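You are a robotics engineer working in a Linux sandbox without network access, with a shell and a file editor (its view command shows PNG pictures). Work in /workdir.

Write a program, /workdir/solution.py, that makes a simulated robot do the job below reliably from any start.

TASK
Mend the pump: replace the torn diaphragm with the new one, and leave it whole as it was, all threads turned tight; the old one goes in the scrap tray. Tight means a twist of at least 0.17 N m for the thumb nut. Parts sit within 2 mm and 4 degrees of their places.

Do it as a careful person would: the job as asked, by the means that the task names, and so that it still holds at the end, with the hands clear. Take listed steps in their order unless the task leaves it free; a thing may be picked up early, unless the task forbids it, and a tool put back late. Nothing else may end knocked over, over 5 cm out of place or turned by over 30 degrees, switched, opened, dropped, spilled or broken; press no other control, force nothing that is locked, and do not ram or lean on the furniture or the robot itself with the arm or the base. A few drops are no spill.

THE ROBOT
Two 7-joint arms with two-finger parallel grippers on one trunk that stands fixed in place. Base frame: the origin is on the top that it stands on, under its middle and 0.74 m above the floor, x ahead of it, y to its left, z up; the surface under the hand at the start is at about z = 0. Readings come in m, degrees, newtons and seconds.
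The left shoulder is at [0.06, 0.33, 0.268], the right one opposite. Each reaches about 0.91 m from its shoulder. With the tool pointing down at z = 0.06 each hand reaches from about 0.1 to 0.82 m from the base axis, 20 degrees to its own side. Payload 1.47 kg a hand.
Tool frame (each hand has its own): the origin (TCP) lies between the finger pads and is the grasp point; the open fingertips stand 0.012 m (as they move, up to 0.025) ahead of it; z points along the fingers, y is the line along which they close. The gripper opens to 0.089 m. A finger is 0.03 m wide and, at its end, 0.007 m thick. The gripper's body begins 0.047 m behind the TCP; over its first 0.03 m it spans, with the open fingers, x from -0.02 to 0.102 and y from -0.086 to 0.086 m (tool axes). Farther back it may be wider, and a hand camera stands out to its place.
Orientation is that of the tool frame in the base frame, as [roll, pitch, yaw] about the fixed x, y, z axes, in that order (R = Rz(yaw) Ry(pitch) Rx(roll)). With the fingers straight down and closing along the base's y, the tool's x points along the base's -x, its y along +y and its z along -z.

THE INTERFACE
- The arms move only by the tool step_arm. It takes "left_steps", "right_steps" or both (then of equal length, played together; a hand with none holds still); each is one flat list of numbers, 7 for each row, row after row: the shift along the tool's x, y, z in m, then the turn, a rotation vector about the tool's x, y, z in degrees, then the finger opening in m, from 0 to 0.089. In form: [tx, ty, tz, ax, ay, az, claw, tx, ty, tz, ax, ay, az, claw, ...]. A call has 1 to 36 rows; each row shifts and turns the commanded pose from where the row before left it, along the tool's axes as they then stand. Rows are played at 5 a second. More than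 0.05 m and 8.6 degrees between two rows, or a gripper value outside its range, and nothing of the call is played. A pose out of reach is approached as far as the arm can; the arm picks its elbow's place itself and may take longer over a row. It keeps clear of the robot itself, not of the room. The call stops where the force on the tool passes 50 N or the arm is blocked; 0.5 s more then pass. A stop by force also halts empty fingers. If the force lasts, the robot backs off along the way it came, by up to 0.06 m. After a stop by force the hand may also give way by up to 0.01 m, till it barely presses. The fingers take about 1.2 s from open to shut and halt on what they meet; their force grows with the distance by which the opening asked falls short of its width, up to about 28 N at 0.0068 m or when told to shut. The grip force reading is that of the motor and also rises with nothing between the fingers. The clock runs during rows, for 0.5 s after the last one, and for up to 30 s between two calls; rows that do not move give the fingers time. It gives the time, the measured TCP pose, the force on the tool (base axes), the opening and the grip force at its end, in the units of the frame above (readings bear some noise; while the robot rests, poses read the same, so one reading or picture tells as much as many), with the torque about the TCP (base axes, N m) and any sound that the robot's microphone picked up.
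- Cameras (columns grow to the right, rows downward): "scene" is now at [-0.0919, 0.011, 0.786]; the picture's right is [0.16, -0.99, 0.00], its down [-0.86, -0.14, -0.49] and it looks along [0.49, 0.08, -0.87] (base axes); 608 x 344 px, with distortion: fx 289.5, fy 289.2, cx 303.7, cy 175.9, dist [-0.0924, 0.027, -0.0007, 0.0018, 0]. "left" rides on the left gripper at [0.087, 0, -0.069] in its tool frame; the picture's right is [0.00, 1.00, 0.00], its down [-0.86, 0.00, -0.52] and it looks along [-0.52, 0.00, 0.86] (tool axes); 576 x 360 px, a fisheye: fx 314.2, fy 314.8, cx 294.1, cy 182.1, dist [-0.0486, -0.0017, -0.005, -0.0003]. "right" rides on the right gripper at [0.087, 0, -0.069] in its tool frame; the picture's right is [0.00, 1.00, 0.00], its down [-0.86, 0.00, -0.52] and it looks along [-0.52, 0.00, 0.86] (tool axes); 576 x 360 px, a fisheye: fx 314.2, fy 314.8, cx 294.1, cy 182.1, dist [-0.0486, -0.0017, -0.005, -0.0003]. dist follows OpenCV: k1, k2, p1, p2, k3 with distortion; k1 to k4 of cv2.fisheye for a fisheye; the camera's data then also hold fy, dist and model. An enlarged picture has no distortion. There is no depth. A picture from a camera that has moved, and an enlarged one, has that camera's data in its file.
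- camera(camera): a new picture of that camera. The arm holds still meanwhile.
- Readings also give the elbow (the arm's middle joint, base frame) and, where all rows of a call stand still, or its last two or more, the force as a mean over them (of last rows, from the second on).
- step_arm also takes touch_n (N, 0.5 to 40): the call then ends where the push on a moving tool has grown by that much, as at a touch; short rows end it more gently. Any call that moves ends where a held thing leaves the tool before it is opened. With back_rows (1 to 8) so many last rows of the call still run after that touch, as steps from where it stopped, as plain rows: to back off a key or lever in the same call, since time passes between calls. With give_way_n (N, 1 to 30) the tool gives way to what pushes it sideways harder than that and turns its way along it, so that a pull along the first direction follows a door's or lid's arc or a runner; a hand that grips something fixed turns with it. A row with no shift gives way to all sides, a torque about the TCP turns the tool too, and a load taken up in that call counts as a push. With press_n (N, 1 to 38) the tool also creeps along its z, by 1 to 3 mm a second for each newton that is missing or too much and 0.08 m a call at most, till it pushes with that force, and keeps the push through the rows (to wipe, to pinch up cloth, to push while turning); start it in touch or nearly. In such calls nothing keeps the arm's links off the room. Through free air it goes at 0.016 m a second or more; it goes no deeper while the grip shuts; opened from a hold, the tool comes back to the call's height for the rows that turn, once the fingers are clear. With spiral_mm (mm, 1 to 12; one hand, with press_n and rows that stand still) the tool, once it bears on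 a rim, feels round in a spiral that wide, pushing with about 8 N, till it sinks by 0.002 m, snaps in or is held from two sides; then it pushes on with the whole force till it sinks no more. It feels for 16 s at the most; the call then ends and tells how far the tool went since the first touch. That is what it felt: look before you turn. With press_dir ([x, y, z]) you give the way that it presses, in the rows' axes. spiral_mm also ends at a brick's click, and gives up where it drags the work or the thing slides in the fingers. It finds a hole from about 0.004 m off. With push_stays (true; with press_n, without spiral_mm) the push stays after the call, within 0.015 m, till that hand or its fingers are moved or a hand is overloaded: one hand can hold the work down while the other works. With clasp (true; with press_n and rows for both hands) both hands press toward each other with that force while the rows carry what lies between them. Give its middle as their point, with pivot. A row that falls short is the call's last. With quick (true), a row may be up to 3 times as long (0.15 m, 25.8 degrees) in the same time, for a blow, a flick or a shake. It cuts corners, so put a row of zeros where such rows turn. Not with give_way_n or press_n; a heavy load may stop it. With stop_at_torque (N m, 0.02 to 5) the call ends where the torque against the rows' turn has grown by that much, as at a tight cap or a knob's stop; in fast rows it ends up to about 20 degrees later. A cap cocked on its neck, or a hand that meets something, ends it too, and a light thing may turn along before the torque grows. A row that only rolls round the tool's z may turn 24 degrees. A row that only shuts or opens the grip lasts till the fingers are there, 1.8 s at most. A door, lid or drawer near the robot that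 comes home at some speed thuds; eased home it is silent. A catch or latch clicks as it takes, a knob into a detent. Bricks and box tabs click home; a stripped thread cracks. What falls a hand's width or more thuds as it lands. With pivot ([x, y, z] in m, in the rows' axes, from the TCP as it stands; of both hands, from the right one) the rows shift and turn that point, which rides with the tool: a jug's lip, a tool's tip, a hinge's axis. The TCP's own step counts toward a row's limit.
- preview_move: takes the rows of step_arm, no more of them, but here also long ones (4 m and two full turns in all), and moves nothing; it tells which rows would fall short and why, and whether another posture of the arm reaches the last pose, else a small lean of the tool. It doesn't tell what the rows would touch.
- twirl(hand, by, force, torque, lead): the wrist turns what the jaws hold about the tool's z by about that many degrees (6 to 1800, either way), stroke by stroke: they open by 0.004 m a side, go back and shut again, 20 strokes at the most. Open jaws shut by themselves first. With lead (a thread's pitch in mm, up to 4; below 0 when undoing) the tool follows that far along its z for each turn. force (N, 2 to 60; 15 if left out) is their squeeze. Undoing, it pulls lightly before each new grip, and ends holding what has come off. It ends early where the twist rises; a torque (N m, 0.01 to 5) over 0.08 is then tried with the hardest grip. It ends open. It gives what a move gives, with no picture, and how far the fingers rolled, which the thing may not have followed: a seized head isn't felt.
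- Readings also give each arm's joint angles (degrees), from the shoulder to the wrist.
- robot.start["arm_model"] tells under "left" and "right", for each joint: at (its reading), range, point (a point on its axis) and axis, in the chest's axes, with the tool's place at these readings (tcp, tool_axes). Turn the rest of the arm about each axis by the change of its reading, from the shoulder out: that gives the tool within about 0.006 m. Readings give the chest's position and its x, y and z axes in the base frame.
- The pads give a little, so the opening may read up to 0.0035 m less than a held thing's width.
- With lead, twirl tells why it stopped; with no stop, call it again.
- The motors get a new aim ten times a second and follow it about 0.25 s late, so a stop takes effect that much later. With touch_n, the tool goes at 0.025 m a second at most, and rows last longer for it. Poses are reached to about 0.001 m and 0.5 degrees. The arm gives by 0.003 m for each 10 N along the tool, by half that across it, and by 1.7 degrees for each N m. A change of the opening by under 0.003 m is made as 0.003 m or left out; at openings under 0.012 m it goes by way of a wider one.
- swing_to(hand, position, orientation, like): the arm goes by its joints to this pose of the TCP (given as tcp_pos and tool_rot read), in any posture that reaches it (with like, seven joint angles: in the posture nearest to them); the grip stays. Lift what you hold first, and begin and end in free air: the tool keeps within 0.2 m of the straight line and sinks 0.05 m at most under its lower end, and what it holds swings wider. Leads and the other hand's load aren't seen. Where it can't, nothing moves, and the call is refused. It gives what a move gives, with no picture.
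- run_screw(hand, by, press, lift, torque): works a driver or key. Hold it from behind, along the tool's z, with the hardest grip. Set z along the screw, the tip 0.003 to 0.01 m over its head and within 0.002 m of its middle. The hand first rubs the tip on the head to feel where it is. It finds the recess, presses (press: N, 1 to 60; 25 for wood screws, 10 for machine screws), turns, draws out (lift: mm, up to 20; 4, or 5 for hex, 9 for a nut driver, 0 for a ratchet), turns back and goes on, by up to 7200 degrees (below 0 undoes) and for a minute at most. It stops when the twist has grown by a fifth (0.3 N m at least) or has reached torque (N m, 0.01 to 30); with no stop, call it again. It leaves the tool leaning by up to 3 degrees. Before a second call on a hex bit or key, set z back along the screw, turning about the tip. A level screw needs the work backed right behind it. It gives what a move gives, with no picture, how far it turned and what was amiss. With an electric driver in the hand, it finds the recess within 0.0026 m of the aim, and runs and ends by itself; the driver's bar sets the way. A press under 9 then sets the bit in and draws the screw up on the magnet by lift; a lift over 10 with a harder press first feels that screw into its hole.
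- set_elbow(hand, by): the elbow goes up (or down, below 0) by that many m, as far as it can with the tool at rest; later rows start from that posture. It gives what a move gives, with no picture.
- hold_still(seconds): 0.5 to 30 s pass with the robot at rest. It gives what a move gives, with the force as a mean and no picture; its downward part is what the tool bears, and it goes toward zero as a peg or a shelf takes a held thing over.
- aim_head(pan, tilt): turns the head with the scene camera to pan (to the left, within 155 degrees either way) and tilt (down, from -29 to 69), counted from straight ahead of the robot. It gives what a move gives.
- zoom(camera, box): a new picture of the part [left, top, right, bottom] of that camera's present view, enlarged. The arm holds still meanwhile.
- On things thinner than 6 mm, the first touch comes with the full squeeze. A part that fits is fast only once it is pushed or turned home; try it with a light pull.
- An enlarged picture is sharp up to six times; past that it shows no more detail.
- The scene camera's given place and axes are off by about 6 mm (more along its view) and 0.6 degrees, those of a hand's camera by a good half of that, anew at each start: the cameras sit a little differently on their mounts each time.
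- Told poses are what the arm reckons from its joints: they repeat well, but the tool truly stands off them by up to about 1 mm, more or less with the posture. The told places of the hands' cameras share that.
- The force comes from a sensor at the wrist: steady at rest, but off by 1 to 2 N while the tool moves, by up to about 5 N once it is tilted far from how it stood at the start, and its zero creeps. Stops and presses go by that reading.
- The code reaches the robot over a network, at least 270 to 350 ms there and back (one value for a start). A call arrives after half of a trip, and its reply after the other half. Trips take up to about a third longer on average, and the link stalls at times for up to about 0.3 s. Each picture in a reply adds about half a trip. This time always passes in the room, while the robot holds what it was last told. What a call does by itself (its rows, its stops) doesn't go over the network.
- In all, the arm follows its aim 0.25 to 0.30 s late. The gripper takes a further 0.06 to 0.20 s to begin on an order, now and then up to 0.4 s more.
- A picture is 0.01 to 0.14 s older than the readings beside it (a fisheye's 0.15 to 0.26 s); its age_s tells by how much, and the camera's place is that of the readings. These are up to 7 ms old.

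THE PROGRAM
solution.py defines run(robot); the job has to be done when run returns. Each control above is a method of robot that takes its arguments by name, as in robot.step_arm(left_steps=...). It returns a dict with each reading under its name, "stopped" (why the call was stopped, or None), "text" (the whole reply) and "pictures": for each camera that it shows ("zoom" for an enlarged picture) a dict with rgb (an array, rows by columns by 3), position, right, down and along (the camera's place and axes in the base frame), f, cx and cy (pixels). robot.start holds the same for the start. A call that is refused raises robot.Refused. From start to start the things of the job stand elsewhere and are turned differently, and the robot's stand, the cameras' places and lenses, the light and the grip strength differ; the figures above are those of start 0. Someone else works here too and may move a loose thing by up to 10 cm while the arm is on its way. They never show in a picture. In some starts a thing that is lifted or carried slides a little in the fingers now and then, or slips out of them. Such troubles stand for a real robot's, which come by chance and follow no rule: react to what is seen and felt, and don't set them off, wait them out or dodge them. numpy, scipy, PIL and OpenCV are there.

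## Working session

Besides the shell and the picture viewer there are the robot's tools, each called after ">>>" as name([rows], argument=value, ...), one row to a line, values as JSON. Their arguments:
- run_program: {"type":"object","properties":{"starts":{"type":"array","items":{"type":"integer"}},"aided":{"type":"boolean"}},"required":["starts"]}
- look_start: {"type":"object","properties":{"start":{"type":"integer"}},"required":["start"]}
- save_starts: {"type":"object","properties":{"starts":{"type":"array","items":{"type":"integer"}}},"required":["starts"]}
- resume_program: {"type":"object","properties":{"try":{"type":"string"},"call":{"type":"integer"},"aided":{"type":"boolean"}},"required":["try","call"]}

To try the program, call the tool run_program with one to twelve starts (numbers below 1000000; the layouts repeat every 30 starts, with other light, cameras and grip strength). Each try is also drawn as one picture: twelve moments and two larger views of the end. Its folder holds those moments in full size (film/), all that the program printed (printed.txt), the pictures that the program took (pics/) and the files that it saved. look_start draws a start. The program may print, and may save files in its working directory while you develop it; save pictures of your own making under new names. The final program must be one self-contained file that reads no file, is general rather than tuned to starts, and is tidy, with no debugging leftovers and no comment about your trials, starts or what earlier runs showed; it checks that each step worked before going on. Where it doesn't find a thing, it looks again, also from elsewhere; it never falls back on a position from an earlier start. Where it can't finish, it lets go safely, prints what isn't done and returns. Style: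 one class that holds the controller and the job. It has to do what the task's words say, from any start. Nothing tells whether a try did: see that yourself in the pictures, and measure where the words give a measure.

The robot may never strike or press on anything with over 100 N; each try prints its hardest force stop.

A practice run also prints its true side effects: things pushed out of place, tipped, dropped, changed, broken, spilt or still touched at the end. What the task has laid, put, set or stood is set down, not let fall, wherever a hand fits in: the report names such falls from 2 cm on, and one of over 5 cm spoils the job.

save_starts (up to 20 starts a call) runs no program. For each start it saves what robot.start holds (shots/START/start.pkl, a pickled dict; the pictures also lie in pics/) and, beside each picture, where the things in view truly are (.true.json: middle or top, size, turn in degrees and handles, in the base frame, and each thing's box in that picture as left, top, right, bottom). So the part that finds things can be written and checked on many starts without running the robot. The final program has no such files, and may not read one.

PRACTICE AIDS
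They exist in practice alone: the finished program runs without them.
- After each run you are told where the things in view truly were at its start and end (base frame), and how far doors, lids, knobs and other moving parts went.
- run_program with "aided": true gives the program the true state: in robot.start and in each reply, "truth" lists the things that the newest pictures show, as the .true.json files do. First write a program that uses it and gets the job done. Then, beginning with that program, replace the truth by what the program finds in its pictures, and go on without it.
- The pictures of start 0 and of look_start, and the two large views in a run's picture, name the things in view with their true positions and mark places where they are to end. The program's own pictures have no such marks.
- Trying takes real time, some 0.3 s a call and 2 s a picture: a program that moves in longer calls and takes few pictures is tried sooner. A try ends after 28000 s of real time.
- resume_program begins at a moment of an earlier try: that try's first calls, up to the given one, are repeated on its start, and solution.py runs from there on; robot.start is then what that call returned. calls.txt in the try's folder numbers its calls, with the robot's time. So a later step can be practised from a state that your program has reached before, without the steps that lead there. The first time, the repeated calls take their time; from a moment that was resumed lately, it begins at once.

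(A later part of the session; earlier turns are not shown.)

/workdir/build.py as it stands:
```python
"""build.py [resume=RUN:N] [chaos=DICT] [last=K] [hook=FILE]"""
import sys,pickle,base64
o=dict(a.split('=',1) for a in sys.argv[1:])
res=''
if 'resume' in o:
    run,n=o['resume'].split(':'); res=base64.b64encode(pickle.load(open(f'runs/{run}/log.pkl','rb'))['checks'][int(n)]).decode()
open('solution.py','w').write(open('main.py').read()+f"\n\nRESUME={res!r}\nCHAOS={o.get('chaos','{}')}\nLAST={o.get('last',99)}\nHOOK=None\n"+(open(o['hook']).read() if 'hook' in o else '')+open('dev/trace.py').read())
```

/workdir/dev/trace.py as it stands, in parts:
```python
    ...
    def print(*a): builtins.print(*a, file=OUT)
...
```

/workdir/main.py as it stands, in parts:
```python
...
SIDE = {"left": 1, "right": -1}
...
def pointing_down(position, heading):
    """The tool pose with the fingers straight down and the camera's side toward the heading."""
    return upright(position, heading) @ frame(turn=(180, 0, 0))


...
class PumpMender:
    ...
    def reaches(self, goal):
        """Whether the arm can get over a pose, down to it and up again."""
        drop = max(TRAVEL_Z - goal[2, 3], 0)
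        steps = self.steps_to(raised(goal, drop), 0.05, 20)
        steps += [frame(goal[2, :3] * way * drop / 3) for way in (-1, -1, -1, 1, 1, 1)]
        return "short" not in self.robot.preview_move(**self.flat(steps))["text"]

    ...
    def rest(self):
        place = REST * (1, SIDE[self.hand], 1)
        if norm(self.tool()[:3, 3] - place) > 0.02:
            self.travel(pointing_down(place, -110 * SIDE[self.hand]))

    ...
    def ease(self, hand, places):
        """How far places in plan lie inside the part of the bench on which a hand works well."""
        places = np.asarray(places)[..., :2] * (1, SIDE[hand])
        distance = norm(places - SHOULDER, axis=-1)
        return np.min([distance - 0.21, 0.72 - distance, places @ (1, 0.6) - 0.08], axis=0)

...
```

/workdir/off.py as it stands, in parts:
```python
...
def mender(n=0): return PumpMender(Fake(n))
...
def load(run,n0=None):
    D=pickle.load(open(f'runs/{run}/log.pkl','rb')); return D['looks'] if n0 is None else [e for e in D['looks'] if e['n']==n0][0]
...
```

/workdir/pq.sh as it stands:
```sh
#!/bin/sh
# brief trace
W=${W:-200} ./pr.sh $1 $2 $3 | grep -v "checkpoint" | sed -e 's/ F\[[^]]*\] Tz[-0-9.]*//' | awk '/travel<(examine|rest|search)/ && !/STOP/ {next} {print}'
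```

>>> run_program(starts=[24,26,27,28,29,30,31,32], aided=true)

```text
start 24: the program ran to its end; ended at 796 s after 377 calls; force stops 0; side effects: none; picture: runs/027_start24/film.png
truly, at the start (base frame, m): new diaphragm middle [0.253, 0.168, 0.007], turned -162.0 degrees; valve plate middle [0.248, -0.03, 0.06], turned -90.0 degrees; pump head middle [0.248, -0.03, 0.079], turned -90.0 degrees; thumb nut middle [0.248, -0.001, 0.095], turned -90.0 degrees; thumb nut middle [0.248, -0.059, 0.095], turned -90.0 degrees; scrap tray top [0.144, -0.007, 0.004], turned 61.0 degrees; pump leaflet middle [0.499, 0.015, 0.133], turned -81.0 degrees; knurled nut middle [0.268, 0.272, 0.014], turned -90.0 degrees; small fan middle [0.368, 0.345, 0.008], turned -90.0 degrees; knurled nut middle [0.208, 0.272, 0.014], turned -90.0 degrees; heat sink middle [0.238, 0.343, 0.019], turned -90.0 degrees; processor middle [0.418, 0.469, 0.021], turned -90.0 degrees; mainboard leaflet middle [0.572, 0.54, 0.133], turned -90.0 degrees; scrap tray middle [0.144, -0.007, 0.011], turned 61.0 degrees
truly, at the end (base frame, m): new diaphragm middle [0.247, -0.03, 0.053], turned -162.0 degrees; valve plate middle [0.248, -0.03, 0.06], turned -90.0 degrees; pump head middle [0.248, -0.03, 0.079], turned -90.0 degrees; thumb nut middle [0.248, -0.001, 0.095], turned 118.0 degrees; thumb nut middle [0.248, -0.059, 0.095], turned 115.0 degrees; torn diaphragm middle [0.144, -0.007, 0.011], turned -105.0 degrees; scrap tray top [0.144, -0.007, 0.004], turned 61.0 degrees; processor middle [0.418, 0.469, 0.021], turned -90.0 degrees; small fan middle [0.368, 0.345, 0.008], turned -90.0 degrees; graphics card middle [0.412, 0.573, 0.04], turned -90.0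 degrees; heat sink middle [0.238, 0.343, 0.019], turned -90.0 degrees; knurled nut middle [0.268, 0.272, 0.014], turned -90.0 degrees; mainboard test stand middle [0.258, 0.54, 0.021], turned -90.0 degrees; mainboard leaflet middle [0.572, 0.54, 0.133], turned -90.0 degrees; knurled nut middle [0.208, 0.272, 0.014], turned -90.0 degrees
The first thumb nut bears a twist of 0.36 N m.
The second thumb nut bears a twist of 0.36 N m.
The pump is mended.

start 26: the program ran to its end; ended at 785 s after 371 calls; force stops 0; side effects: none; picture: runs/027_start26/film.png
truly, at the start (base frame, m): new diaphragm middle [0.165, 0.102, 0.007], turned 118.0 degrees; valve plate middle [0.248, -0.08, 0.06], turned -90.0 degrees; pump head middle [0.248, -0.08, 0.079], turned -90.0 degrees; thumb nut middle [0.248, -0.051, 0.095], turned -90.0 degrees; thumb nut middle [0.248, -0.109, 0.095], turned -90.0 degrees; scrap tray top [0.314, 0.032, 0.004], turned -174.0 degrees; pump leaflet middle [0.531, -0.012, 0.133], turned -101.0 degrees; scrap tray middle [0.314, 0.032, 0.011], turned -174.0 degrees; knurled nut middle [0.268, 0.222, 0.014], turned -90.0 degrees; knurled nut middle [0.208, 0.222, 0.014], turned -90.0 degrees; small fan middle [0.368, 0.295, 0.008], turned -90.0 degrees; heat sink middle [0.238, 0.293, 0.019], turned -90.0 degrees; processor middle [0.418, 0.419, 0.021], turned -90.0 degrees
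truly, at the end (base frame, m): new diaphragm middle [0.248, -0.081, 0.053], turned 117.0 degrees; valve plate middle [0.248, -0.08, 0.06], turned -90.0 degrees; pump head middle [0.249, -0.08, 0.079], turned -89.0 degrees; thumb nut middle [0.248, -0.051, 0.095], turned 137.0 degrees; thumb nut middle [0.248, -0.109, 0.095], turned 119.0 degrees; torn diaphragm middle [0.313, 0.032, 0.011], turned -30.0 degrees; scrap tray top [0.314, 0.032, 0.004], turned -174.0 degrees; graphics card middle [0.412, 0.523, 0.04], turned -90.0 degrees; processor middle [0.418, 0.419, 0.021], turned -90.0 degrees; mainboard test stand middle [0.258, 0.49, 0.021], turned -90.0 degrees; mainboard leaflet middle [0.572, 0.49, 0.133], turned -90.0 degrees; small fan middle [0.368, 0.295, 0.008], turned -90.0 degrees; heat sink middle [0.238, 0.293, 0.019], turned -90.0 degrees; knurled nut middle [0.268, 0.222, 0.014], turned -90.0 degrees; knurled nut middle [0.208, 0.222, 0.014], turned -90.0 degrees
The first thumb nut bears a twist of 0.37 N m.
The second thumb nut bears a twist of 0.37 N m.
The pump is mended.

start 27: the program ran to its end; ended at 452 s after 369 calls; force stops 0; side effects: none; picture: runs/027_start27/film.png
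truly, at the start (base frame, m): new diaphragm middle [0.135, 0.178, 0.007], turned -110.0 degrees; valve plate middle [0.298, -0.03, 0.06], turned -90.0 degrees; pump head middle [0.298, -0.03, 0.079], turned -90.0 degrees; thumb nut middle [0.298, -0.001, 0.095], turned -90.0 degrees; thumb nut middle [0.298, -0.059, 0.095], turned -90.0 degrees; scrap tray top [0.368, -0.175, 0.004], turned -90.0 degrees; pump leaflet middle [0.582, 0.029, 0.133], turned -87.0 degrees; scrap tray middle [0.368, -0.175, 0.011], turned -90.0 degrees; knurled nut middle [0.318, 0.272, 0.014], turned -90.0 degrees; knurled nut middle [0.258, 0.272, 0.014], turned -90.0 degrees; heat sink middle [0.288, 0.343, 0.019], turned -90.0 degrees; small fan middle [0.418, 0.345, 0.008], turned -90.0 degrees
truly, at the end (base frame, m): new diaphragm middle [0.135, 0.178, 0.007], turned -110.0 degrees; valve plate middle [0.178, 0.067, 0.01], turned -90.0 degrees; pump head middle [0.299, 0.138, 0.009], turned -90.0 degrees; thumb nut middle [0.262, -0.137, 0.008], turned -34.0 degrees; thumb nut middle [0.203, -0.042, 0.008], turned -99.0 degrees; torn diaphragm middle [0.366, -0.175, 0.011], turned -165.0 degrees; scrap tray top [0.368, -0.175, 0.004], turned -90.0 degrees; heat sink middle [0.288, 0.343, 0.019], turned -90.0 degrees; processor middle [0.468, 0.469, 0.021], turned -90.0 degrees; small fan middle [0.418, 0.345, 0.008], turned -90.0 degrees; mainboard test stand middle [0.308, 0.54, 0.021], turned -90.0 degrees; knurled nut middle [0.318, 0.272, 0.014], turned -90.0 degrees; graphics card middle [0.462, 0.573, 0.04], turned -90.0 degrees; knurled nut middle [0.258, 0.272, 0.014], turned -90.0 degrees; mainboard leaflet middle [0.621, 0.54, 0.133], turned -90.0 degrees; scrap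 tray middle [0.368, -0.175, 0.011], turned -90.0 degrees
Stopped: could not take the new diaphragm. Not done: fit the new diaphragm; fit the valve plate; fit the pump head; screw on the first thumb nut; screw on the second thumb nut

start 28: the program ran to its end; ended at 878 s after 439 calls; force stops 0; side effects: none; picture: runs/027_start28/film.png
truly, at the start (base frame, m): new diaphragm middle [0.414, 0.126, 0.007], turned 96.0 degrees; valve plate middle [0.298, -0.03, 0.06], turned -90.0 degrees; pump head middle [0.298, -0.03, 0.079], turned -90.0 degrees; thumb nut middle [0.298, -0.001, 0.095], turned -90.0 degrees; thumb nut middle [0.298, -0.059, 0.095], turned -90.0 degrees; scrap tray top [0.368, -0.175, 0.004], turned -90.0 degrees; scrap tray middle [0.368, -0.175, 0.011], turned -90.0 degrees; pump leaflet middle [0.582, -0.035, 0.133], turned -98.0 degrees; knurled nut middle [0.318, 0.272, 0.014], turned -90.0 degrees; knurled nut middle [0.258, 0.272, 0.014], turned -90.0 degrees; heat sink middle [0.288, 0.343, 0.019], turned -90.0 degrees; small fan middle [0.418, 0.345, 0.008], turned -90.0 degrees
truly, at the end (base frame, m): new diaphragm middle [0.298, -0.03, 0.053], turned 52.0 degrees; valve plate middle [0.298, -0.031, 0.06], turned -90.0 degrees; pump head middle [0.299, -0.031, 0.079], turned -90.0 degrees; thumb nut middle [0.298, -0.001, 0.095], turned 123.0 degrees; thumb nut middle [0.298, -0.059, 0.095], turned -115.0 degrees; torn diaphragm middle [0.367, -0.174, 0.011], turned -30.0 degrees; scrap tray top [0.368, -0.175, 0.004], turned -90.0 degrees; heat sink middle [0.288, 0.343, 0.019], turned -90.0 degrees; processor middle [0.468, 0.469, 0.021], turned -90.0 degrees; small fan middle [0.418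, 0.345, 0.008], turned -90.0 degrees; mainboard test stand middle [0.308, 0.54, 0.021], turned -90.0 degrees; knurled nut middle [0.318, 0.272, 0.014], turned -90.0 degrees; graphics card middle [0.462, 0.573, 0.04], turned -90.0 degrees; knurled nut middle [0.258, 0.272, 0.014], turned -90.0 degrees; mainboard leaflet middle [0.621, 0.54, 0.133], turned -90.0 degrees; scrap tray middle [0.368, -0.175, 0.011], turned -90.0 degrees
The first thumb nut has left the fingers.
The valve plate has slid in the fingers.
The pump head has slid in the fingers.
The first thumb nut has slid in the fingers.
The first thumb nut bears a twist of 0.32 N m.
The second thumb nut bears a twist of 0.33 N m.
The pump is mended.

start 29: the program ran to its end; ended at 919 s after 439 calls; force stops 0; side effects: none; picture: runs/027_start29/film.png
truly, at the start (base frame, m): new diaphragm middle [0.244, 0.168, 0.007], turned -61.0 degrees; valve plate middle [0.298, 0.07, 0.06], turned -90.0 degrees; pump head middle [0.298, 0.07, 0.079], turned -90.0 degrees; thumb nut middle [0.298, 0.099, 0.095], turned -90.0 degrees; thumb nut middle [0.298, 0.041, 0.095], turned -90.0 degrees; scrap tray top [0.368, -0.075, 0.004], turned -90.0 degrees; knurled nut middle [0.318, 0.372, 0.014], turned -90.0 degrees; knurled nut middle [0.258, 0.372, 0.014], turned -90.0 degrees; pump leaflet middle [0.568, 0.008, 0.133], turned -92.0 degrees; small fan middle [0.418, 0.445, 0.008], turned -90.0 degrees; heat sink middle [0.288, 0.443, 0.019], turned -90.0 degrees; scrap tray middle [0.368, -0.075, 0.011], turned -90.0 degrees; processor middle [0.468, 0.569, 0.021], turned -90.0 degrees
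truly, at the end (base frame, m): new diaphragm middle [0.298, 0.07, 0.053], turned 29.0 degrees; valve plate middle [0.298, 0.07, 0.06], turned -90.0 degrees; pump head middle [0.298, 0.07, 0.079], turned 90.0 degrees; thumb nut middle [0.298, 0.099, 0.095], turned -75.0 degrees; thumb nut middle [0.298, 0.041, 0.095], turned -40.0 degrees; torn diaphragm middle [0.365, -0.076, 0.011], turned -165.0 degrees; scrap tray top [0.368, -0.075, 0.004], turned -90.0 degrees; knurled nut middle [0.318, 0.372, 0.014], turned -90.0 degrees; heat sink middle [0.288, 0.443, 0.019], turned -90.0 degrees; knurled nut middle [0.258, 0.372, 0.014], turned -90.0 degrees; small fan middle [0.418, 0.445, 0.008], turned -90.0 degrees; processor middle [0.468, 0.569, 0.021], turned -90.0 degrees; mainboard test stand middle [0.308, 0.64, 0.021], turned -90.0 degrees; graphics card middle [0.462, 0.673, 0.04], turned -90.0 degrees; mainboard leaflet middle [0.622, 0.64, 0.133], turned -90.0 degrees
The pump head has left the fingers.
The first thumb nut bears a twist of 0.34 N m.
The second thumb nut bears a twist of 0.34 N m.
The pump is mended.

start 30: the program ran to its end; ended at 816 s after 433 calls; force stops 0; side effects: none; picture: runs/027_start30/film.png
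truly, at the start (base frame, m): new diaphragm middle [0.229, 0.135, 0.007], turned -72.0 degrees; valve plate middle [0.248, 0.02, 0.06], turned -90.0 degrees; pump head middle [0.248, 0.02, 0.079], turned -90.0 degrees; thumb nut middle [0.248, 0.049, 0.095], turned -90.0 degrees; thumb nut middle [0.248, -0.009, 0.095], turned -90.0 degrees; scrap tray top [0.241, -0.103, 0.004], turned -109.0 degrees; pump leaflet middle [0.531, 0.113, 0.133], turned -97.0 degrees; scrap tray middle [0.241, -0.103, 0.011], turned -109.0 degrees; knurled nut middle [0.268, 0.322, 0.014], turned -90.0 degrees; knurled nut middle [0.208, 0.322, 0.014], turned -90.0 degrees; small fan middle [0.368, 0.395, 0.008], turned -90.0 degrees; heat sink middle [0.238, 0.393, 0.019], turned -90.0 degrees
truly, at the end (base frame, m): new diaphragm middle [0.247, 0.02, 0.053], turned -72.0 degrees; valve plate middle [0.248, 0.021, 0.06], turned -90.0 degrees; pump head middle [0.249, 0.021, 0.079], turned -90.0 degrees; thumb nut middle [0.248, 0.049, 0.095], turned 127.0 degrees; thumb nut middle [0.248, -0.009, 0.095], turned 125.0 degrees; torn diaphragm middle [0.239, -0.102, 0.011], turned 150.0 degrees; scrap tray top [0.241, -0.103, 0.004], turned -109.0 degrees; small fan middle [0.368, 0.395, 0.008], turned -90.0 degrees; heat sink middle [0.238, 0.393, 0.019], turned -90.0 degrees; knurled nut middle [0.268, 0.322, 0.014], turned -90.0 degrees; processor middle [0.418, 0.519, 0.021], turned -90.0 degrees; knurled nut middle [0.208, 0.322, 0.014], turned -90.0 degrees; graphics card middle [0.412, 0.623, 0.04], turned -90.0 degrees; mainboard test stand middle [0.258, 0.59, 0.021], turned -90.0 degrees; mainboard leaflet middle [0.571, 0.59, 0.133], turned -90.0 degrees; pump leaflet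 middle [0.531, 0.113, 0.133], turned -97.0 degrees
The valve plate has slid in the fingers.
The pump head has slid in the fingers.
The first thumb nut bears a twist of 0.36 N m.
The second thumb nut bears a twist of 0.32 N m.
The pump is mended.

start 31: the program ran to its end; ended at 735 s after 376 calls; force stops 0; side effects: none; picture: runs/027_start31/film.png
truly, at the start (base frame, m): new diaphragm middle [0.247, 0.149, 0.007], turned -39.0 degrees; valve plate middle [0.298, -0.03, 0.06], turned -90.0 degrees; pump head middle [0.298, -0.03, 0.079], turned -90.0 degrees; thumb nut middle [0.298, -0.001, 0.095], turned -90.0 degrees; thumb nut middle [0.298, -0.059, 0.095], turned -90.0 degrees; scrap tray top [0.368, -0.175, 0.004], turned -90.0 degrees; scrap tray middle [0.368, -0.175, 0.011], turned -90.0 degrees; pump leaflet middle [0.599, -0.085, 0.133], turned -96.0 degrees; knurled nut middle [0.318, 0.272, 0.014], turned -90.0 degrees; knurled nut middle [0.258, 0.272, 0.014], turned -90.0 degrees; heat sink middle [0.288, 0.343, 0.019], turned -90.0 degrees; small fan middle [0.418, 0.345, 0.008], turned -90.0 degrees
truly, at the end (base frame, m): new diaphragm middle [0.298, -0.03, 0.053], turned -38.0 degrees; valve plate middle [0.298, -0.03, 0.06], turned -90.0 degrees; pump head middle [0.298, -0.029, 0.079], turned -90.0 degrees; thumb nut middle [0.298, -0.001, 0.095], turned 108.0 degrees; thumb nut middle [0.298, -0.059, 0.095], turned 124.0 degrees; torn diaphragm middle [0.366, -0.173, 0.011], turned -90.0 degrees; scrap tray top [0.368, -0.175, 0.004], turned -90.0 degrees; heat sink middle [0.288, 0.343, 0.019], turned -90.0 degrees; processor middle [0.468, 0.469, 0.021], turned -90.0 degrees; small fan middle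 [0.418, 0.345, 0.008], turned -90.0 degrees; mainboard test stand middle [0.308, 0.54, 0.021], turned -90.0 degrees; knurled nut middle [0.318, 0.272, 0.014], turned -90.0 degrees; graphics card middle [0.462, 0.573, 0.04], turned -90.0 degrees; knurled nut middle [0.258, 0.272, 0.014], turned -90.0 degrees; mainboard leaflet middle [0.622, 0.54, 0.133], turned -90.0 degrees; scrap tray middle [0.368, -0.175, 0.011], turned -90.0 degrees
The first thumb nut bears a twist of 0.32 N m.
The second thumb nut bears a twist of 0.42 N m.
The pump is mended.

start 32: the program ran to its end; ended at 774 s after 376 calls; force stops 0; side effects: none; picture: runs/027_start32/film.png
truly, at the start (base frame, m): new diaphragm middle [0.187, 0.179, 0.007], turned -161.0 degrees; valve plate middle [0.248, 0.07, 0.06], turned -90.0 degrees; pump head middle [0.248, 0.07, 0.079], turned -90.0 degrees; thumb nut middle [0.248, 0.099, 0.095], turned -90.0 degrees; thumb nut middle [0.248, 0.041, 0.095], turned -90.0 degrees; scrap tray top [0.238, -0.05, 0.004], turned 22.0 degrees; pump leaflet middle [0.522, 0.091, 0.133], turned -87.0 degrees; small fan middle [0.368, 0.445, 0.008], turned -90.0 degrees; knurled nut middle [0.268, 0.372, 0.014], turned -90.0 degrees; processor middle [0.418, 0.569, 0.021], turned -90.0 degrees; scrap tray middle [0.238, -0.05, 0.011], turned 22.0 degrees; heat sink middle [0.238, 0.443, 0.019], turned -90.0 degrees; knurled nut middle [0.208, 0.372, 0.014], turned -90.0 degrees; mainboard leaflet middle [0.571, 0.64, 0.133], turned -90.0 degrees; graphics card middle [0.412, 0.673, 0.04], turned -90.0 degrees; mainboard test stand middle [0.258, 0.64, 0.021], turned -90.0 degrees
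truly, at the end (base frame, m): new diaphragm middle [0.248, 0.07, 0.053], turned -160.0 degrees; valve plate middle [0.247, 0.07, 0.06], turned -90.0 degrees; pump head middle [0.247, 0.07, 0.079], turned -90.0 degrees; thumb nut middle [0.248, 0.099, 0.095], turned 115.0 degrees; thumb nut middle [0.248, 0.041, 0.095], turned 109.0 degrees; torn diaphragm middle [0.237, -0.048, 0.011], turned 119.0 degrees; scrap tray top [0.238, -0.05, 0.004], turned 22.0 degrees; knurled nut middle [0.268, 0.372, 0.014], turned -90.0 degrees; small fan middle [0.368, 0.445, 0.008], turned -90.0 degrees; heat sink middle [0.238, 0.443, 0.019], turned -90.0 degrees; knurled nut middle [0.208, 0.372, 0.014], turned -90.0 degrees; processor middle [0.418, 0.569, 0.021], turned -90.0 degrees; graphics card middle [0.412, 0.673, 0.04], turned -90.0 degrees; mainboard test stand middle [0.258, 0.64, 0.021], turned -90.0 degrees; mainboard leaflet middle [0.571, 0.64, 0.133], turned -90.0 degrees
The first thumb nut bears a twist of 0.35 N m.
The second thumb nut bears a twist of 0.39 N m.
The pump is mended.
```

```bash
cd /workdir && grep -n "=== step" runs/027_start27/trace.txt; cat pr.sh; W=230 ./pq.sh 027_start27 205 260 | head -90
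```

```text
1:=== step 0
51:=== step 1
99:=== step 2
148:=== step 3
165:=== step 4
181:=== step 5
207:=== step 6
#!/bin/sh
# pr.sh run [from] [to]
sed -e 's/ *| *\(left\|right\) joints allow.*//' -e 's/ *\(left\|right\) joints allow.*//' -e 's/STOP stopped in row \([0-9]*\) ([a-z]* hand): \(.\{0,45\}\).*/STOP \1 \2/' -e 's/move<//' -e "s/{'touch_n': \([0-9]*\)}/T\1/" runs/$1/trace.txt | awk -v a=${2:-0} -v b=${3:-99999} '{ if ($1 ~ /^[0-9]+$/) n=$1+0; if (n>=a && n<=b) print }' | cut -c1-${W:-190}
212  388.5 r jaws<let_go<take (328.8 -419.4 349.9 y109.8 t0.0) g32.0/0 w79   
      grips new diaphragm 96 above* (134.4 178.5 31.4 y90.0 t180.0) c=0.05 above* (134.4 178.5 31.4 y105.0 t180.0) c=0.06 [0.4s]
   preview: left hand would fall short: row 12, 13, 14, 15, 16 (row 12: the arm would meet the robot's body; short by 0.01 m and 0.0 degrees; another posture of the arm reaches the last pose)
   preview: left hand would fall short: row 12, 13, 14, 15, 16 (row 12: the arm would meet the robot's body; short by 0.027 m and 0.0 degrees; another posture of the arm reaches the last pose)
   preview: left hand would fall short: row 12, 13, 14, 15, 16, 17, 18 (row 12: the arm would meet the robot's body; short by 0.025 m and 16.0 degrees; another posture of the arm reaches the last pose)
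   preview: left hand would fall short: row 11 (row 11: joint 2, 4 at its end (1 is at the shoulder); short by 0.021 m and 0.0 degrees; another posture of the arm reaches the last pose)
   preview: left hand would fall short: row 11, 12, 13, 14 (row 11: the arm would meet the robot's body; short by 0.01 m and 0.0 degrees; another posture of the arm reaches the last pose)
   preview: left hand would fall short: row 12, 13, 14, 15, 16, 17, 18, 19 (row 12: the arm would meet the robot's body; short by 0.017 m and 11.0 degrees; another posture of the arm reaches the last pose)
   preview: left hand would fall short: row 11 (row 11: joint 2, 4 at its end (1 is at the shoulder); short by 0.021 m and 0.0 degrees; another posture of the arm reaches the last pose)
   preview: left hand would fall short: row 10, 11, 12, 13, 14 (row 10: the arm would meet the robot's body; short by 0.005 m and 0.0 degrees; another posture of the arm reaches the last pose)
   preview: left hand would fall short: row 11 (row 11: joint 2, 4 at its end (1 is at the shoulder); short by 0.022 m and 0.0 degrees; another posture of the arm reaches the last pose)
   preview: left hand would fall short: row 11 (row 11: joint 2, 4 at its end (1 is at the shoulder); short by 0.022 m and 0.0 degrees; another posture of the arm reaches the last pose)
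   preview: left hand would fall short: row 11 (row 11: joint 2, 4 at its end (1 is at the shoulder); short by 0.022 m and 0.0 degrees; another posture of the arm reaches the last pose)
   preview: left hand would fall short: row 11 (row 11: joint 2, 4 at its end (1 is at the shoulder); short by 0.022 m and 0.0 degrees; another posture of the arm reaches the last pose)
225  393.8 r jaws<let_go<take (328.8 -419.4 349.9 y109.8 t0.0) g32.0/0 w79   
      grips new diaphragm 96 above* (134.4 178.5 31.4 y90.0 t180.0) c=0.05 above* (134.4 178.5 31.4 y105.0 t180.0) c=0.06 [0.4s]
   preview: left hand would fall short: row 12, 13, 14, 15, 16 (row 12: the arm would meet the robot's body; short by 0.01 m and 0.0 degrees; another posture of the arm reaches the last pose)
   preview: left hand would fall short: row 12, 13, 14, 15, 16 (row 12: the arm would meet the robot's body; short by 0.027 m and 0.0 degrees; another posture of the arm reaches the last pose)
   preview: left hand would fall short: row 12, 13, 14, 15, 16, 17, 18 (row 12: the arm would meet the robot's body; short by 0.025 m and 16.0 degrees; another posture of the arm reaches the last pose)
   preview: left hand would fall short: row 11 (row 11: joint 2, 4 at its end (1 is at the shoulder); short by 0.021 m and 0.0 degrees; another posture of the arm reaches the last pose)
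   preview: left hand would fall short: row 11, 12, 13, 14 (row 11: the arm would meet the robot's body; short by 0.01 m and 0.0 degrees; another posture of the arm reaches the last pose)
   preview: left hand would fall short: row 12, 13, 14, 15, 16, 17, 18, 19 (row 12: the arm would meet the robot's body; short by 0.017 m and 11.0 degrees; another posture of the arm reaches the last pose)
   preview: left hand would fall short: row 11 (row 11: joint 2, 4 at its end (1 is at the shoulder); short by 0.021 m and 0.0 degrees; another posture of the arm reaches the last pose)
   preview: left hand would fall short: row 10, 11, 12, 13, 14 (row 10: the arm would meet the robot's body; short by 0.005 m and 0.0 degrees; another posture of the arm reaches the last pose)
   preview: left hand would fall short: row 11 (row 11: joint 2, 4 at its end (1 is at the shoulder); short by 0.022 m and 0.0 degrees; another posture of the arm reaches the last pose)
   preview: left hand would fall short: row 11 (row 11: joint 2, 4 at its end (1 is at the shoulder); short by 0.022 m and 0.0 degrees; another posture of the arm reaches the last pose)
   preview: left hand would fall short: row 11 (row 11: joint 2, 4 at its end (1 is at the shoulder); short by 0.022 m and 0.0 degrees; another posture of the arm reaches the last pose)
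   preview: left hand would fall short: row 11 (row 11: joint 2, 4 at its end (1 is at the shoulder); short by 0.022 m and 0.0 degrees; another posture of the arm reaches the last pose)
238  399.0 r jaws<let_go<take (328.8 -419.3 349.9 y109.8 t0.0) g32.0/0 w79   
      grips new diaphragm 96 above* (134.4 178.5 31.4 y90.0 t180.0) c=0.05 above* (134.4 178.5 31.4 y105.0 t180.0) c=0.06 [0.4s]
   preview: left hand would fall short: row 12, 13, 14, 15, 16 (row 12: the arm would meet the robot's body; short by 0.01 m and 0.0 degrees; another posture of the arm reaches the last pose)
   preview: left hand would fall short: row 12, 13, 14, 15, 16 (row 12: the arm would meet the robot's body; short by 0.027 m and 0.0 degrees; another posture of the arm reaches the last pose)
   preview: left hand would fall short: row 12, 13, 14, 15, 16, 17, 18 (row 12: the arm would meet the robot's body; short by 0.025 m and 16.0 degrees; another posture of the arm reaches the last pose)
   preview: left hand would fall short: row 11 (row 11: joint 2, 4 at its end (1 is at the shoulder); short by 0.021 m and 0.0 degrees; another posture of the arm reaches the last pose)
   preview: left hand would fall short: row 11, 12, 13, 14 (row 11: the arm would meet the robot's body; short by 0.01 m and 0.0 degrees; another posture of the arm reaches the last pose)
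   preview: left hand would fall short: row 12, 13, 14, 15, 16, 17, 18, 19 (row 12: the arm would meet the robot's body; short by 0.017 m and 11.0 degrees; another posture of the arm reaches the last pose)
   preview: left hand would fall short: row 11 (row 11: joint 2, 4 at its end (1 is at the shoulder); short by 0.021 m and 0.0 degrees; another posture of the arm reaches the last pose)
   preview: left hand would fall short: row 10, 11, 12, 13, 14 (row 10: the arm would meet the robot's body; short by 0.005 m and 0.0 degrees; another posture of the arm reaches the last pose)
   preview: left hand would fall short: row 11 (row 11: joint 2, 4 at its end (1 is at the shoulder); short by 0.022 m and 0.0 degrees; another posture of the arm reaches the last pose)
   preview: left hand would fall short: row 11 (row 11: joint 2, 4 at its end (1 is at the shoulder); short by 0.022 m and 0.0 degrees; another posture of the arm reaches the last pose)
   preview: left hand would fall short: row 11 (row 11: joint 2, 4 at its end (1 is at the shoulder); short by 0.022 m and 0.0 degrees; another posture of the arm reaches the last pose)
   preview: left hand would fall short: row 11 (row 11: joint 2, 4 at its end (1 is at the shoulder); short by 0.022 m and 0.0 degrees; another posture of the arm reaches the last pose)
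251  404.2 r jaws<let_go<take (328.8 -419.3 349.9 y109.8 t0.0) g32.0/0 w79   
      grips new diaphragm 96 above* (134.4 178.5 31.4 y90.0 t180.0) c=0.05 above* (134.4 178.5 31.4 y105.0 t180.0) c=0.06 [0.4s]
   preview: left hand would fall short: row 12, 13, 14, 15, 16 (row 12: the arm would meet the robot's body; short by 0.01 m and 0.0 degrees; another posture of the arm reaches the last pose)
   preview: left hand would fall short: row 12, 13, 14, 15, 16 (row 12: the arm would meet the robot's body; short by 0.027 m and 0.0 degrees; another posture of the arm reaches the last pose)
   preview: left hand would fall short: row 12, 13, 14, 15, 16, 17, 18 (row 12: the arm would meet the robot's body; short by 0.025 m and 16.0 degrees; another posture of the arm reaches the last pose)
   preview: left hand would fall short: row 11 (row 11: joint 2, 4 at its end (1 is at the shoulder); short by 0.021 m and 0.0 degrees; another posture of the arm reaches the last pose)
   preview: left hand would fall short: row 11, 12, 13, 14 (row 11: the arm would meet the robot's body; short by 0.01 m and 0.0 degrees; another posture of the arm reaches the last pose)
   preview: left hand would fall short: row 12, 13, 14, 15, 16, 17, 18, 19 (row 12: the arm would meet the robot's body; short by 0.017 m and 11.0 degrees; another posture of the arm reaches the last pose)
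   preview: left hand would fall short: row 11 (row 11: joint 2, 4 at its end (1 is at the shoulder); short by 0.021 m and 0.0 degrees; another posture of the arm reaches the last pose)
   preview: left hand would fall short: row 10, 11, 12, 13, 14 (row 10: the arm would meet the robot's body; short by 0.005 m and 0.0 degrees; another posture of the arm reaches the last pose)
   preview: left hand would fall short: row 11 (row 11: joint 2, 4 at its end (1 is at the shoulder); short by 0.022 m and 0.0 degrees; another posture of the arm reaches the last pose)
   preview: left hand would fall short: row 11 (row 11: joint 2, 4 at its end (1 is at the shoulder); short by 0.022 m and 0.0 degrees; another posture of the arm reaches the last pose)
   preview: left hand would fall short: row 11 (row 11: joint 2, 4 at its end (1 is at the shoulder); short by 0.022 m and 0.0 degrees; another posture of the arm reaches the last pose)
   preview: left hand would fall short: row 11 (row 11: joint 2, 4 at its end (1 is at the shoulder); short by 0.022 m and 0.0 degrees; another posture of the arm reaches the last pose)
```

```bash
cd /workdir && grep -n "left the fingers" -B12 -A60 runs/027_start29/trace.txt | cut -c1-220 | sed -e 's/ F\[[^]]*\] Tz[-0-9.]*//' | grep -v "travel<examine"
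```

```text
148-=== step 3
149-    checkpoint 124 step 3
150-125  278.5 r travel<take_from_pump<take (177.4 9.1 150.4 y179.9 t0.2) g74.0/0 w130   
151-126  281.8 r travel<take_from_pump<take (298.2 70.3 149.1 y89.8 t0.3) g74.0/0 w52   
152-127  282.9 r travel<take_from_pump<take (297.7 69.4 128.8 y89.9 t0.4) g74.0/0 w54   
153-128  283.9 r reach_down<take_from_pump<take (297.3 69.9 128.8 y89.9 t0.3) g74.0/0 w54   
154-129  286.6 r reach_down<take_from_pump<take (297.8 71.0 95.3 y90.0 t0.3) g74.0/0 w57 {'touch_n': 5}  
155-130  288.9 r jaws<grasp<take_from_pump (297.9 70.8 95.0 y90.0 t0.3) g54.0/28 w57   
156-      hold in_hand (-0.7 -0.1 25.0 y90.1 t179.7) c=1.00 [0.0s]
157-131  292.0 r lift<draw_off<take_from_pump (298.2 70.8 150.1 y90.0 t0.4) g54.0/27 w52 {'touch_n': 10}  
158-      free_place (345.7 214.2 0.0 y-0.1 t0.0) [0.7s]
159-133  295.1 r travel<carry_over<put_on_bench (335.9 184.3 150.1 y89.8 t0.4) g10.4/1 w52  STOP stopped in row 5 (right hand): the held thing left the tool; the commanded pose is now the measur
160:### The pump head has left the fingers.
161-134  297.2 r jaws<let_go<still_held (335.8 184.5 150.0 y89.9 t0.3) g74.0/0 w52   
162-    checkpoint 134 step 3
163-135  298.9 r travel<likely_places<search (336.1 184.4 250.5 y89.8 t0.3) g88.8/0 w48   
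164-137 look likely_places<search<take new_diaph(244 168 7 y-61 t0) pump_head(399 200 9 y-48 t180)
167-141 look examine<search<take pump_head(399 200 9 y-48 t180)
169-144 look examine<search<take pump_head(399 200 9 y-48 t180)
170-      recognise pump head views 2 near [401. 198.   9.] True ('(399.0 199.9 18.0 y41.3 t180.0)', array([399., 200.,   9.])) [6.9s]
171-      grips pump head 16 below (384.5 216.4 30.4 y131.3 t180.0) c=1.56 below (382.0 219.2 30.1 y131.3 t170.0) c=1.85 [0.4s]
172-    checkpoint 145 step 3
173-146  322.3 r travel<hover<set_right (384.4 216.4 320.6 y131.4 t0.3) g74.0/0 w86   
174-147  325.0 r travel<hover<set_right (384.5 215.4 57.1 y131.3 t0.1) g74.0/0 w94   
175-148  326.1 r reach_down<set_right<take (384.2 216.3 57.2 y131.3 t0.0) g74.0/0 w94   
176-149  328.4 r reach_down<set_right<take (384.5 217.1 30.2 y131.3 t0.1) g74.0/0 w94 {'touch_n': 5}  
177-150  330.6 r jaws<grasp<set_right (384.4 217.0 30.3 y131.3 t0.1) g54.0/28 w94   
178-      hold in_hand (-22.4 -0.3 12.3 y90.0 t0.1) c=1.00 [0.0s]
179-151  336.4 r lift<draw_off<set_right (384.4 216.9 150.2 y131.3 t0.0) g54.0/27 w91 {'touch_n': 10}  
180-    checkpoint 151 step 3
181-152  338.1 r travel<hand_over<set_right (384.7 216.6 219.6 y131.4 t0.1) g54.0/28 w89   
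182-153  342.5 r travel<hand_over<set_right (328.9 0.9 219.6 y90.0 t90.0) g54.0/28 w163   
183-154  346.2 l travel<hand_over<set_right (329.2 103.7 349.5 y-90.0 t89.9) g74.0/0 w-124   
184-155  348.3 l travel<hand_over<set_right (328.5 103.6 176.9 y-90.0 t89.8) g74.0/0 w-164   
185-156  352.2 l hand_over<set_right<take (328.9 43.8 177.1 y-90.1 t89.9) g74.0/0 w-162 {'touch_n': 5}  
186-157  354.4 l jaws<grasp<hand_over (329.3 44.2 177.4 y-89.8 t89.8) g54.0/28 w-162   
187-158  356.0 r jaws<withdraw<hand_over (329.2 1.0 219.8 y90.1 t90.0) g69.6/0 w162   
188-159  358.4 r withdraw<hand_over<set_right (329.6 -119.9 219.2 y89.9 t90.0) g69.6/0 w152   
189-160  360.3 r travel<rest<withdraw (329.8 -120.1 350.2 y90.1 t90.0) g69.6/0 w122   
190-161  363.5 r travel<rest<withdraw (329.8 -119.4 350.7 y89.7 t0.3) g69.6/0 w44   
191-162  366.7 r travel<rest<withdraw (330.0 -420.8 349.4 y109.9 t0.1) g69.6/0 w84   
192-      hold in_hand (19.9 0.3 30.7 y-90.0 t179.9) c=1.00 [0.0s]
193-      free_place (345.7 214.2 0.0 y180.0 t0.0) [0.8s]
194-164  371.1 l travel<carry_over<put_on_bench (328.8 44.3 177.3 y-89.8 t0.1) g54.0/28 w-44   
195-165  376.6 l travel<carry_over<put_on_bench (345.1 193.9 177.1 y89.9 t0.1) g54.0/28 w108   
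196-166  378.5 l travel<carry_over<put_on_bench (346.0 193.7 70.3 y89.8 t0.1) g54.0/27 w109   
197-167  381.2 l lower_onto<set_down<put_on_bench (345.6 194.7 37.3 y90.3 t0.5) g54.0/28 w114 {'touch_n': 4}  
198-168  383.8 l lower_onto<set_down<put_on_bench (345.0 194.2 30.7 y90.3 t0.0) g54.0/28 w113 {'touch_n': 4} STOP stopped in row 9 (left hand): the force on the tool changed by as much as was ask
199-      lower_onto 0.0 mm [0.0s]
200-169  385.3 l jaws<let_go<set_down (345.0 194.3 30.6 y90.3 t0.1) g73.6/0 w113   
201-170  386.4 l jaws<let_go<take (345.0 194.3 30.6 y90.3 t0.1) g73.6/0 w113   
202-    checkpoint 170 step 3
203-171  388.9 l travel<likely_places<search (343.5 194.1 250.4 y90.1 t0.3) g88.8/0 w107   
204-172  390.1 l travel<likely_places<search (345.9 214.6 249.7 y90.1 t0.2) g88.8/0 w104   
205-174 look likely_places<search<take pump_head(345 214 9 y-90 t0)
208-178 look examine<search<take pump_head(345 214 9 y-90 t0)
210-181 look examine<search<take pump_head(345 214 9 y-90 t0)
212-184 look examine<search<take pump_head(345 214 9 y-90 t0)
214-187 look examine<search<take pump_head(345 214 9 y-90 t0)
215-      recognise pump head views 4 near [344. 213.   9.] True ('(344.8 214.3 0.0 y-179.8 t0.0)', array([345., 214.,   9.])) [12.2s]
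216-      grips pump head 208 above* (344.8 214.3 25.4 y90.2 t180.0) c=0.40 above* (344.8 214.3 25.4 y90.2 t180.0) c=0.40 [0.4s]
217-189  434.5 l travel<hover<take_from_bench (344.9 215.1 151.0 y90.5 t0.1) g73.6/0 w104   
218-190  436.2 l travel<hover<take_from_bench (344.8 213.7 56.9 y90.2 t0.1) g73.6/0 w106   
219-192 look take_from_bench<take<bring pump_head(345 214 9 y-90 t0)
220-      home_in pump head (344.8 214.3 0.0 y0.0 t0.0) -> (344.6 214.3 0.0 y0.2 t0.0) a=0.64 [0.1s]
```

```bash
cd /workdir && cat > l1.py <<'E'
from off import *
m=mender()
for s in range(30):
    T={t['name']:t for t in json.load(open(f'shots/{s}/pics/000_scene.true.json'))['things'] if 'centre' in t}
    P=[np.array(T[n]['centre'][:2]) for n in ('pump head','scrap tray','new diaphragm')]
    print(s,*[(p*1e3).round().astype(int) for p in P],' L',np.round(m.ease('left',P),2),' R',np.round(m.ease('right',P),2))
E
python l1.py; cat dev/hook1.py; cat crop.py; grep -n "look take_from_bench" runs/027_start24/trace.txt | cut -c1-150; ls runs/003_start0/pics | head -30
```

```text
0 [248  20] [ 241 -103] [229 135]  L [0.15 0.1  0.05]  R [0.16 0.08 0.07]
1 [298 -30] [ 368 -175] [247 150]  L [0.2  0.13 0.05]  R [0.17 0.13 0.08]
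2 [248  70] [238 -50] [187 179]  L [ 0.11  0.13 -0.01]  R [ 0.13  0.12 -0.  ]
3 [248  20] [ 318 -125] [333 149]  L [0.15 0.16 0.12]  R [0.16 0.12 0.16]
4 [298  70] [261 -49] [234 255]  L [ 0.14  0.15 -0.02]  R [0.18 0.14 0.  ]
5 [248 -30] [ 225 -142] [ 42 136]  L [ 0.15  0.06 -0.02]  R [ 0.14  0.04 -0.12]
6 [248 -30] [ 318 -175] [ 185 -118]  L [0.15 0.13 0.03]  R [0.14 0.09 0.04]
7 [298  20] [ 368 -125] [179 132]  L [0.18 0.17 0.02]  R [0.21 0.16 0.02]
8 [248  20] [ 318 -125] [311 158]  L [0.15 0.16 0.09]  R [0.16 0.12 0.14]
9 [ 298 -130] [ 368 -275] [ 157 -184]  L [ 0.14  0.04 -0.03]  R [ 0.1   0.1  -0.03]
10 [298 -80] [ 368 -225] [293 128]  L [0.17 0.09 0.1 ]  R [0.14 0.12 0.14]
11 [248 -30] [ 318 -175] [218 161]  L [0.15 0.13 0.02]  R [0.14 0.09 0.04]
12 [248 -80] [ 318 -225] [147 -24]  L [0.12 0.1  0.05]  R [0.1  0.07 0.08]
13 [298 -30] [ 368 -175] [329  95]  L [0.2  0.13 0.15]  R [0.17 0.13 0.19]
14 [298 -80] [188  22] [341  71]  L [0.17 0.12 0.17]  R [0.14 0.09 0.22]
15 [298  70] [368 -75] [271 -58]  L [0.14 0.21 0.16]  R [0.18 0.19 0.13]
16 [298  70] [368 -75] [399 211]  L [0.14 0.21 0.15]  R [0.18 0.19 0.08]
17 [ 248 -130] [ 244 -255] [100 -72]  L [ 0.09  0.01 -0.02]  R [ 0.06 -0.01  0.05]
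18 [248 -30] [164  54] [ 213 -161]  L [0.15 0.08 0.04]  R [0.14 0.05 0.02]
19 [248  20] [ 318 -125] [ 76 121]  L [ 0.15  0.16 -0.  ]  R [ 0.16  0.12 -0.08]
20 [298 -80] [ 229 -177] [268 155]  L [0.17 0.04 0.06]  R [0.14 0.02 0.1 ]
21 [248  20] [306 189] [ 189 -156]  L [0.15 0.07 0.02]  R [0.16 0.11 0.01]
22 [298 -30] [ 368 -175] [198 207]  L [ 0.2   0.13 -0.03]  R [ 0.17  0.13 -0.01]
23 [298 -30] [351 167] [197 109]  L [0.2  0.12 0.05]  R [0.17 0.14 0.05]
24 [248 -30] [144  -7] [253 168]  L [0.15 0.06 0.04]  R [0.14 0.07 0.07]
25 [298 -30] [ 368 -175] [ 256 -150]  L [0.2  0.13 0.09]  R [0.17 0.13 0.06]
26 [248 -80] [314  32] [165 102]  L [0.12 0.18 0.04]  R [0.1  0.21 0.02]
27 [298 -30] [ 368 -175] [135 178]  L [ 0.2   0.13 -0.04]  R [ 0.17  0.13 -0.05]
28 [298 -30] [ 368 -175] [414 126]  L [0.2  0.13 0.2 ]  R [0.17 0.13 0.14]
29 [298  70] [368 -75] [244 168]  L [0.14 0.21 0.04]  R [0.18 0.19 0.06]
def HOOK(m, k, short):
    m.still_held = lambda: True
    m.grasp = lambda h: (m.jaws(h.width), True)[1]
    for hand in SIDE:
        m.hand = hand; m.rest()
    for giver, thing in (('left', m.head), ('right', m.nuts[0])):
        m.hand = giver
        h = thing.handles[1]
        m.opening[giver] = h.width
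        m.travel(pointing_down((0.25, 0.1 * SIDE[giver], 0.15), -90 * SIDE[giver]))
        m.held, m.held_gap, m.in_hand = thing, h.width, inv(m.tool_on(h, 0, h.depth))
        m.hand_over(thing)
        m.travel(pointing_down((0.25, 0.1 * SIDE[m.hand], 0.15), -90 * SIDE[m.hand]))
        m.held = None; m.rest()
    raise RuntimeError('end')
from off import *
import sys
ims=[]
for a in sys.argv[2:]:
    run,ns=a.split(':')
    for n in ns.split(','):
        n,*c=n.split('@'); e=load(run,int(n)); im=cv2.imdecode(e['png'],1)[...,::-1]; z=float(sys.argv[1]); H,W=im.shape[:2]
        v=Record(**e['view']); x,y=PumpMender.project(v,apply(inv(v.pose),np.array([np.array(c[0].split('/'),float)*MM if c else e['args'][0]])))[0]
        r=int(W/2/z); x=int(np.clip(x,r,W-r)); y=int(np.clip(y,r,H-r))
        ims.append(label(cv2.resize(im[y-r:y+r,x-r:x+r],(400,400),interpolation=cv2.INTER_CUBIC),f'{run[9:]}:{n}'))
sheet(ims,min(4,len(ims)),'pics/a.png')
213:176 look take_from_bench<take<bring new_diaph(253 168 7 y-162 t0)
221:181 look take_from_bench<take<bring new_diaph(253 168 7 y-162 t0)
243:199 look take_from_bench<take<bring valve_pla(273 -150 10 y-60 t0) pump_valv(266 -140 22 y-60 t0) pump_valv(278 -160 22 y-60 t0) thumb_nut(309 -22
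249:204 look take_from_bench<take<bring valve_pla(272 -150 10 y-60 t0) pump_valv(266 -140 22 y-60 t0) pump_valv(278 -160 22 y-60 t0)
277:225 look take_from_bench<take<fit_head pump_head(452 -318 9 y-30 t0)
283:230 look take_from_bench<take<fit_head pump_head(452 -318 9 y-30 t0)
304:247 look take_from_bench<take<bring thumb_nut(248 79 8 y36 t0)
312:252 look take_from_bench<take<bring thumb_nut(247 79 8 y35 t0)
378:313 look take_from_bench<take<bring thumb_nut(309 -221 8 y22 t0)
386:318 look take_from_bench<take<bring thumb_nut(309 -221 8 y23 t1)
000_left.json
000_left.png
000_right.json
000_right.png
000_scene.json
000_scene.png
003_scene.json
003_scene.png
004_zoom.json
004_zoom.png
005_zoom.json
005_zoom.png
007_left.json
007_left.png
008_zoom.json
008_zoom.png
009_zoom.json
009_zoom.png
010_zoom.json
010_zoom.png
012_zoom.json
012_zoom.png
014_left.json
014_left.png
015_zoom.json
015_zoom.png
018_left.json
018_left.png
019_zoom.json
019_zoom.png
```

```bash
cd /workdir && cat > dev/hook3.py <<'E'
def HOOK(m, k, short):
    for hand in SIDE:
        m.hand = hand; m.rest()
    import builtins
    F = open('map.txt', 'w')
    for hand in SIDE:
        m.hand = hand
        for x in np.arange(0.04, 0.27, 0.03):
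            line = ''
            for y in np.arange(0.08, 0.37, 0.04):
                for heading in (-135, -90, -45, 0, 45, 90, 135, 180):
                    line += '#' if m.reaches(pointing_down((x, y, 0.03), heading)) else '.'
                line += ' '
            builtins.print(hand[0], '%3d' % round(x * 1e3), line, file=F, flush=True)
    raise RuntimeError('end')
E
python build.py hook=dev/hook3.py; python crop.py 1.3 027_start24:225,230 027_start29:144,192
```

```text
(no output)
```

View /workdir/pics/a.png

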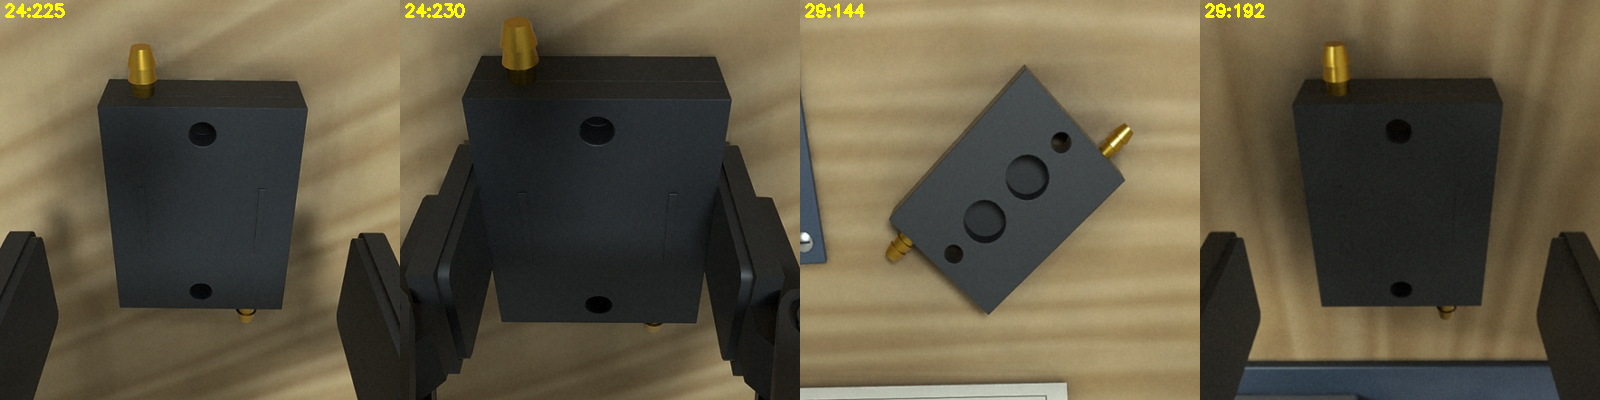

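>>> run_program(starts=[27], aided=true)

```text
start 27: the program ran to its end; ended at 333 s after 1029 calls; force stops 0; side effects: none; picture: runs/028_start27/film.png
truly, at the start (base frame, m): new diaphragm middle [0.135, 0.178, 0.007], turned -110.0 degrees; valve plate middle [0.298, -0.03, 0.06], turned -90.0 degrees; pump head middle [0.298, -0.03, 0.079], turned -90.0 degrees; thumb nut middle [0.298, -0.001, 0.095], turned -90.0 degrees; thumb nut middle [0.298, -0.059, 0.095], turned -90.0 degrees; scrap tray top [0.368, -0.175, 0.004], turned -90.0 degrees; pump leaflet middle [0.582, 0.029, 0.133], turned -87.0 degrees; scrap tray middle [0.368, -0.175, 0.011], turned -90.0 degrees; knurled nut middle [0.318, 0.272, 0.014], turned -90.0 degrees; knurled nut middle [0.258, 0.272, 0.014], turned -90.0 degrees; heat sink middle [0.288, 0.343, 0.019], turned -90.0 degrees; small fan middle [0.418, 0.345, 0.008], turned -90.0 degrees
truly, at the end (base frame, m): new diaphragm middle [0.135, 0.178, 0.007], turned -110.0 degrees; valve plate middle [0.298, -0.03, 0.06], turned -90.0 degrees; pump head middle [0.298, -0.03, 0.079], turned -90.0 degrees; thumb nut middle [0.298, -0.001, 0.095], turned -90.0 degrees; thumb nut middle [0.298, -0.059, 0.095], turned -90.0 degrees; scrap tray top [0.368, -0.175, 0.004], turned -90.0 degrees; heat sink middle [0.288, 0.343, 0.019], turned -90.0 degrees; processor middle [0.468, 0.469, 0.021], turned -90.0 degrees; small fan middle [0.418, 0.345, 0.008], turned -90.0 degrees; mainboard test stand middle [0.308, 0.54, 0.021], turned -90.0 degrees; knurled nut middle [0.318, 0.272, 0.014], turned -90.0 degrees; graphics card middle [0.462, 0.573, 0.04], turned -90.0 degrees; knurled nut middle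 [0.258, 0.272, 0.014], turned -90.0 degrees; mainboard leaflet middle [0.621, 0.54, 0.133], turned -90.0 degrees; scrap tray middle [0.368, -0.175, 0.011], turned -90.0 degrees
Stopped: end. Not done: find the parts; take off the first thumb nut; take off the second thumb nut; take off the pump head; take off the valve plate; lay the torn diaphragm in the tray; fit the new diaphragm; fit the valve plate; fit the pump head; screw on the first thumb nut; screw on the second thumb nut
```

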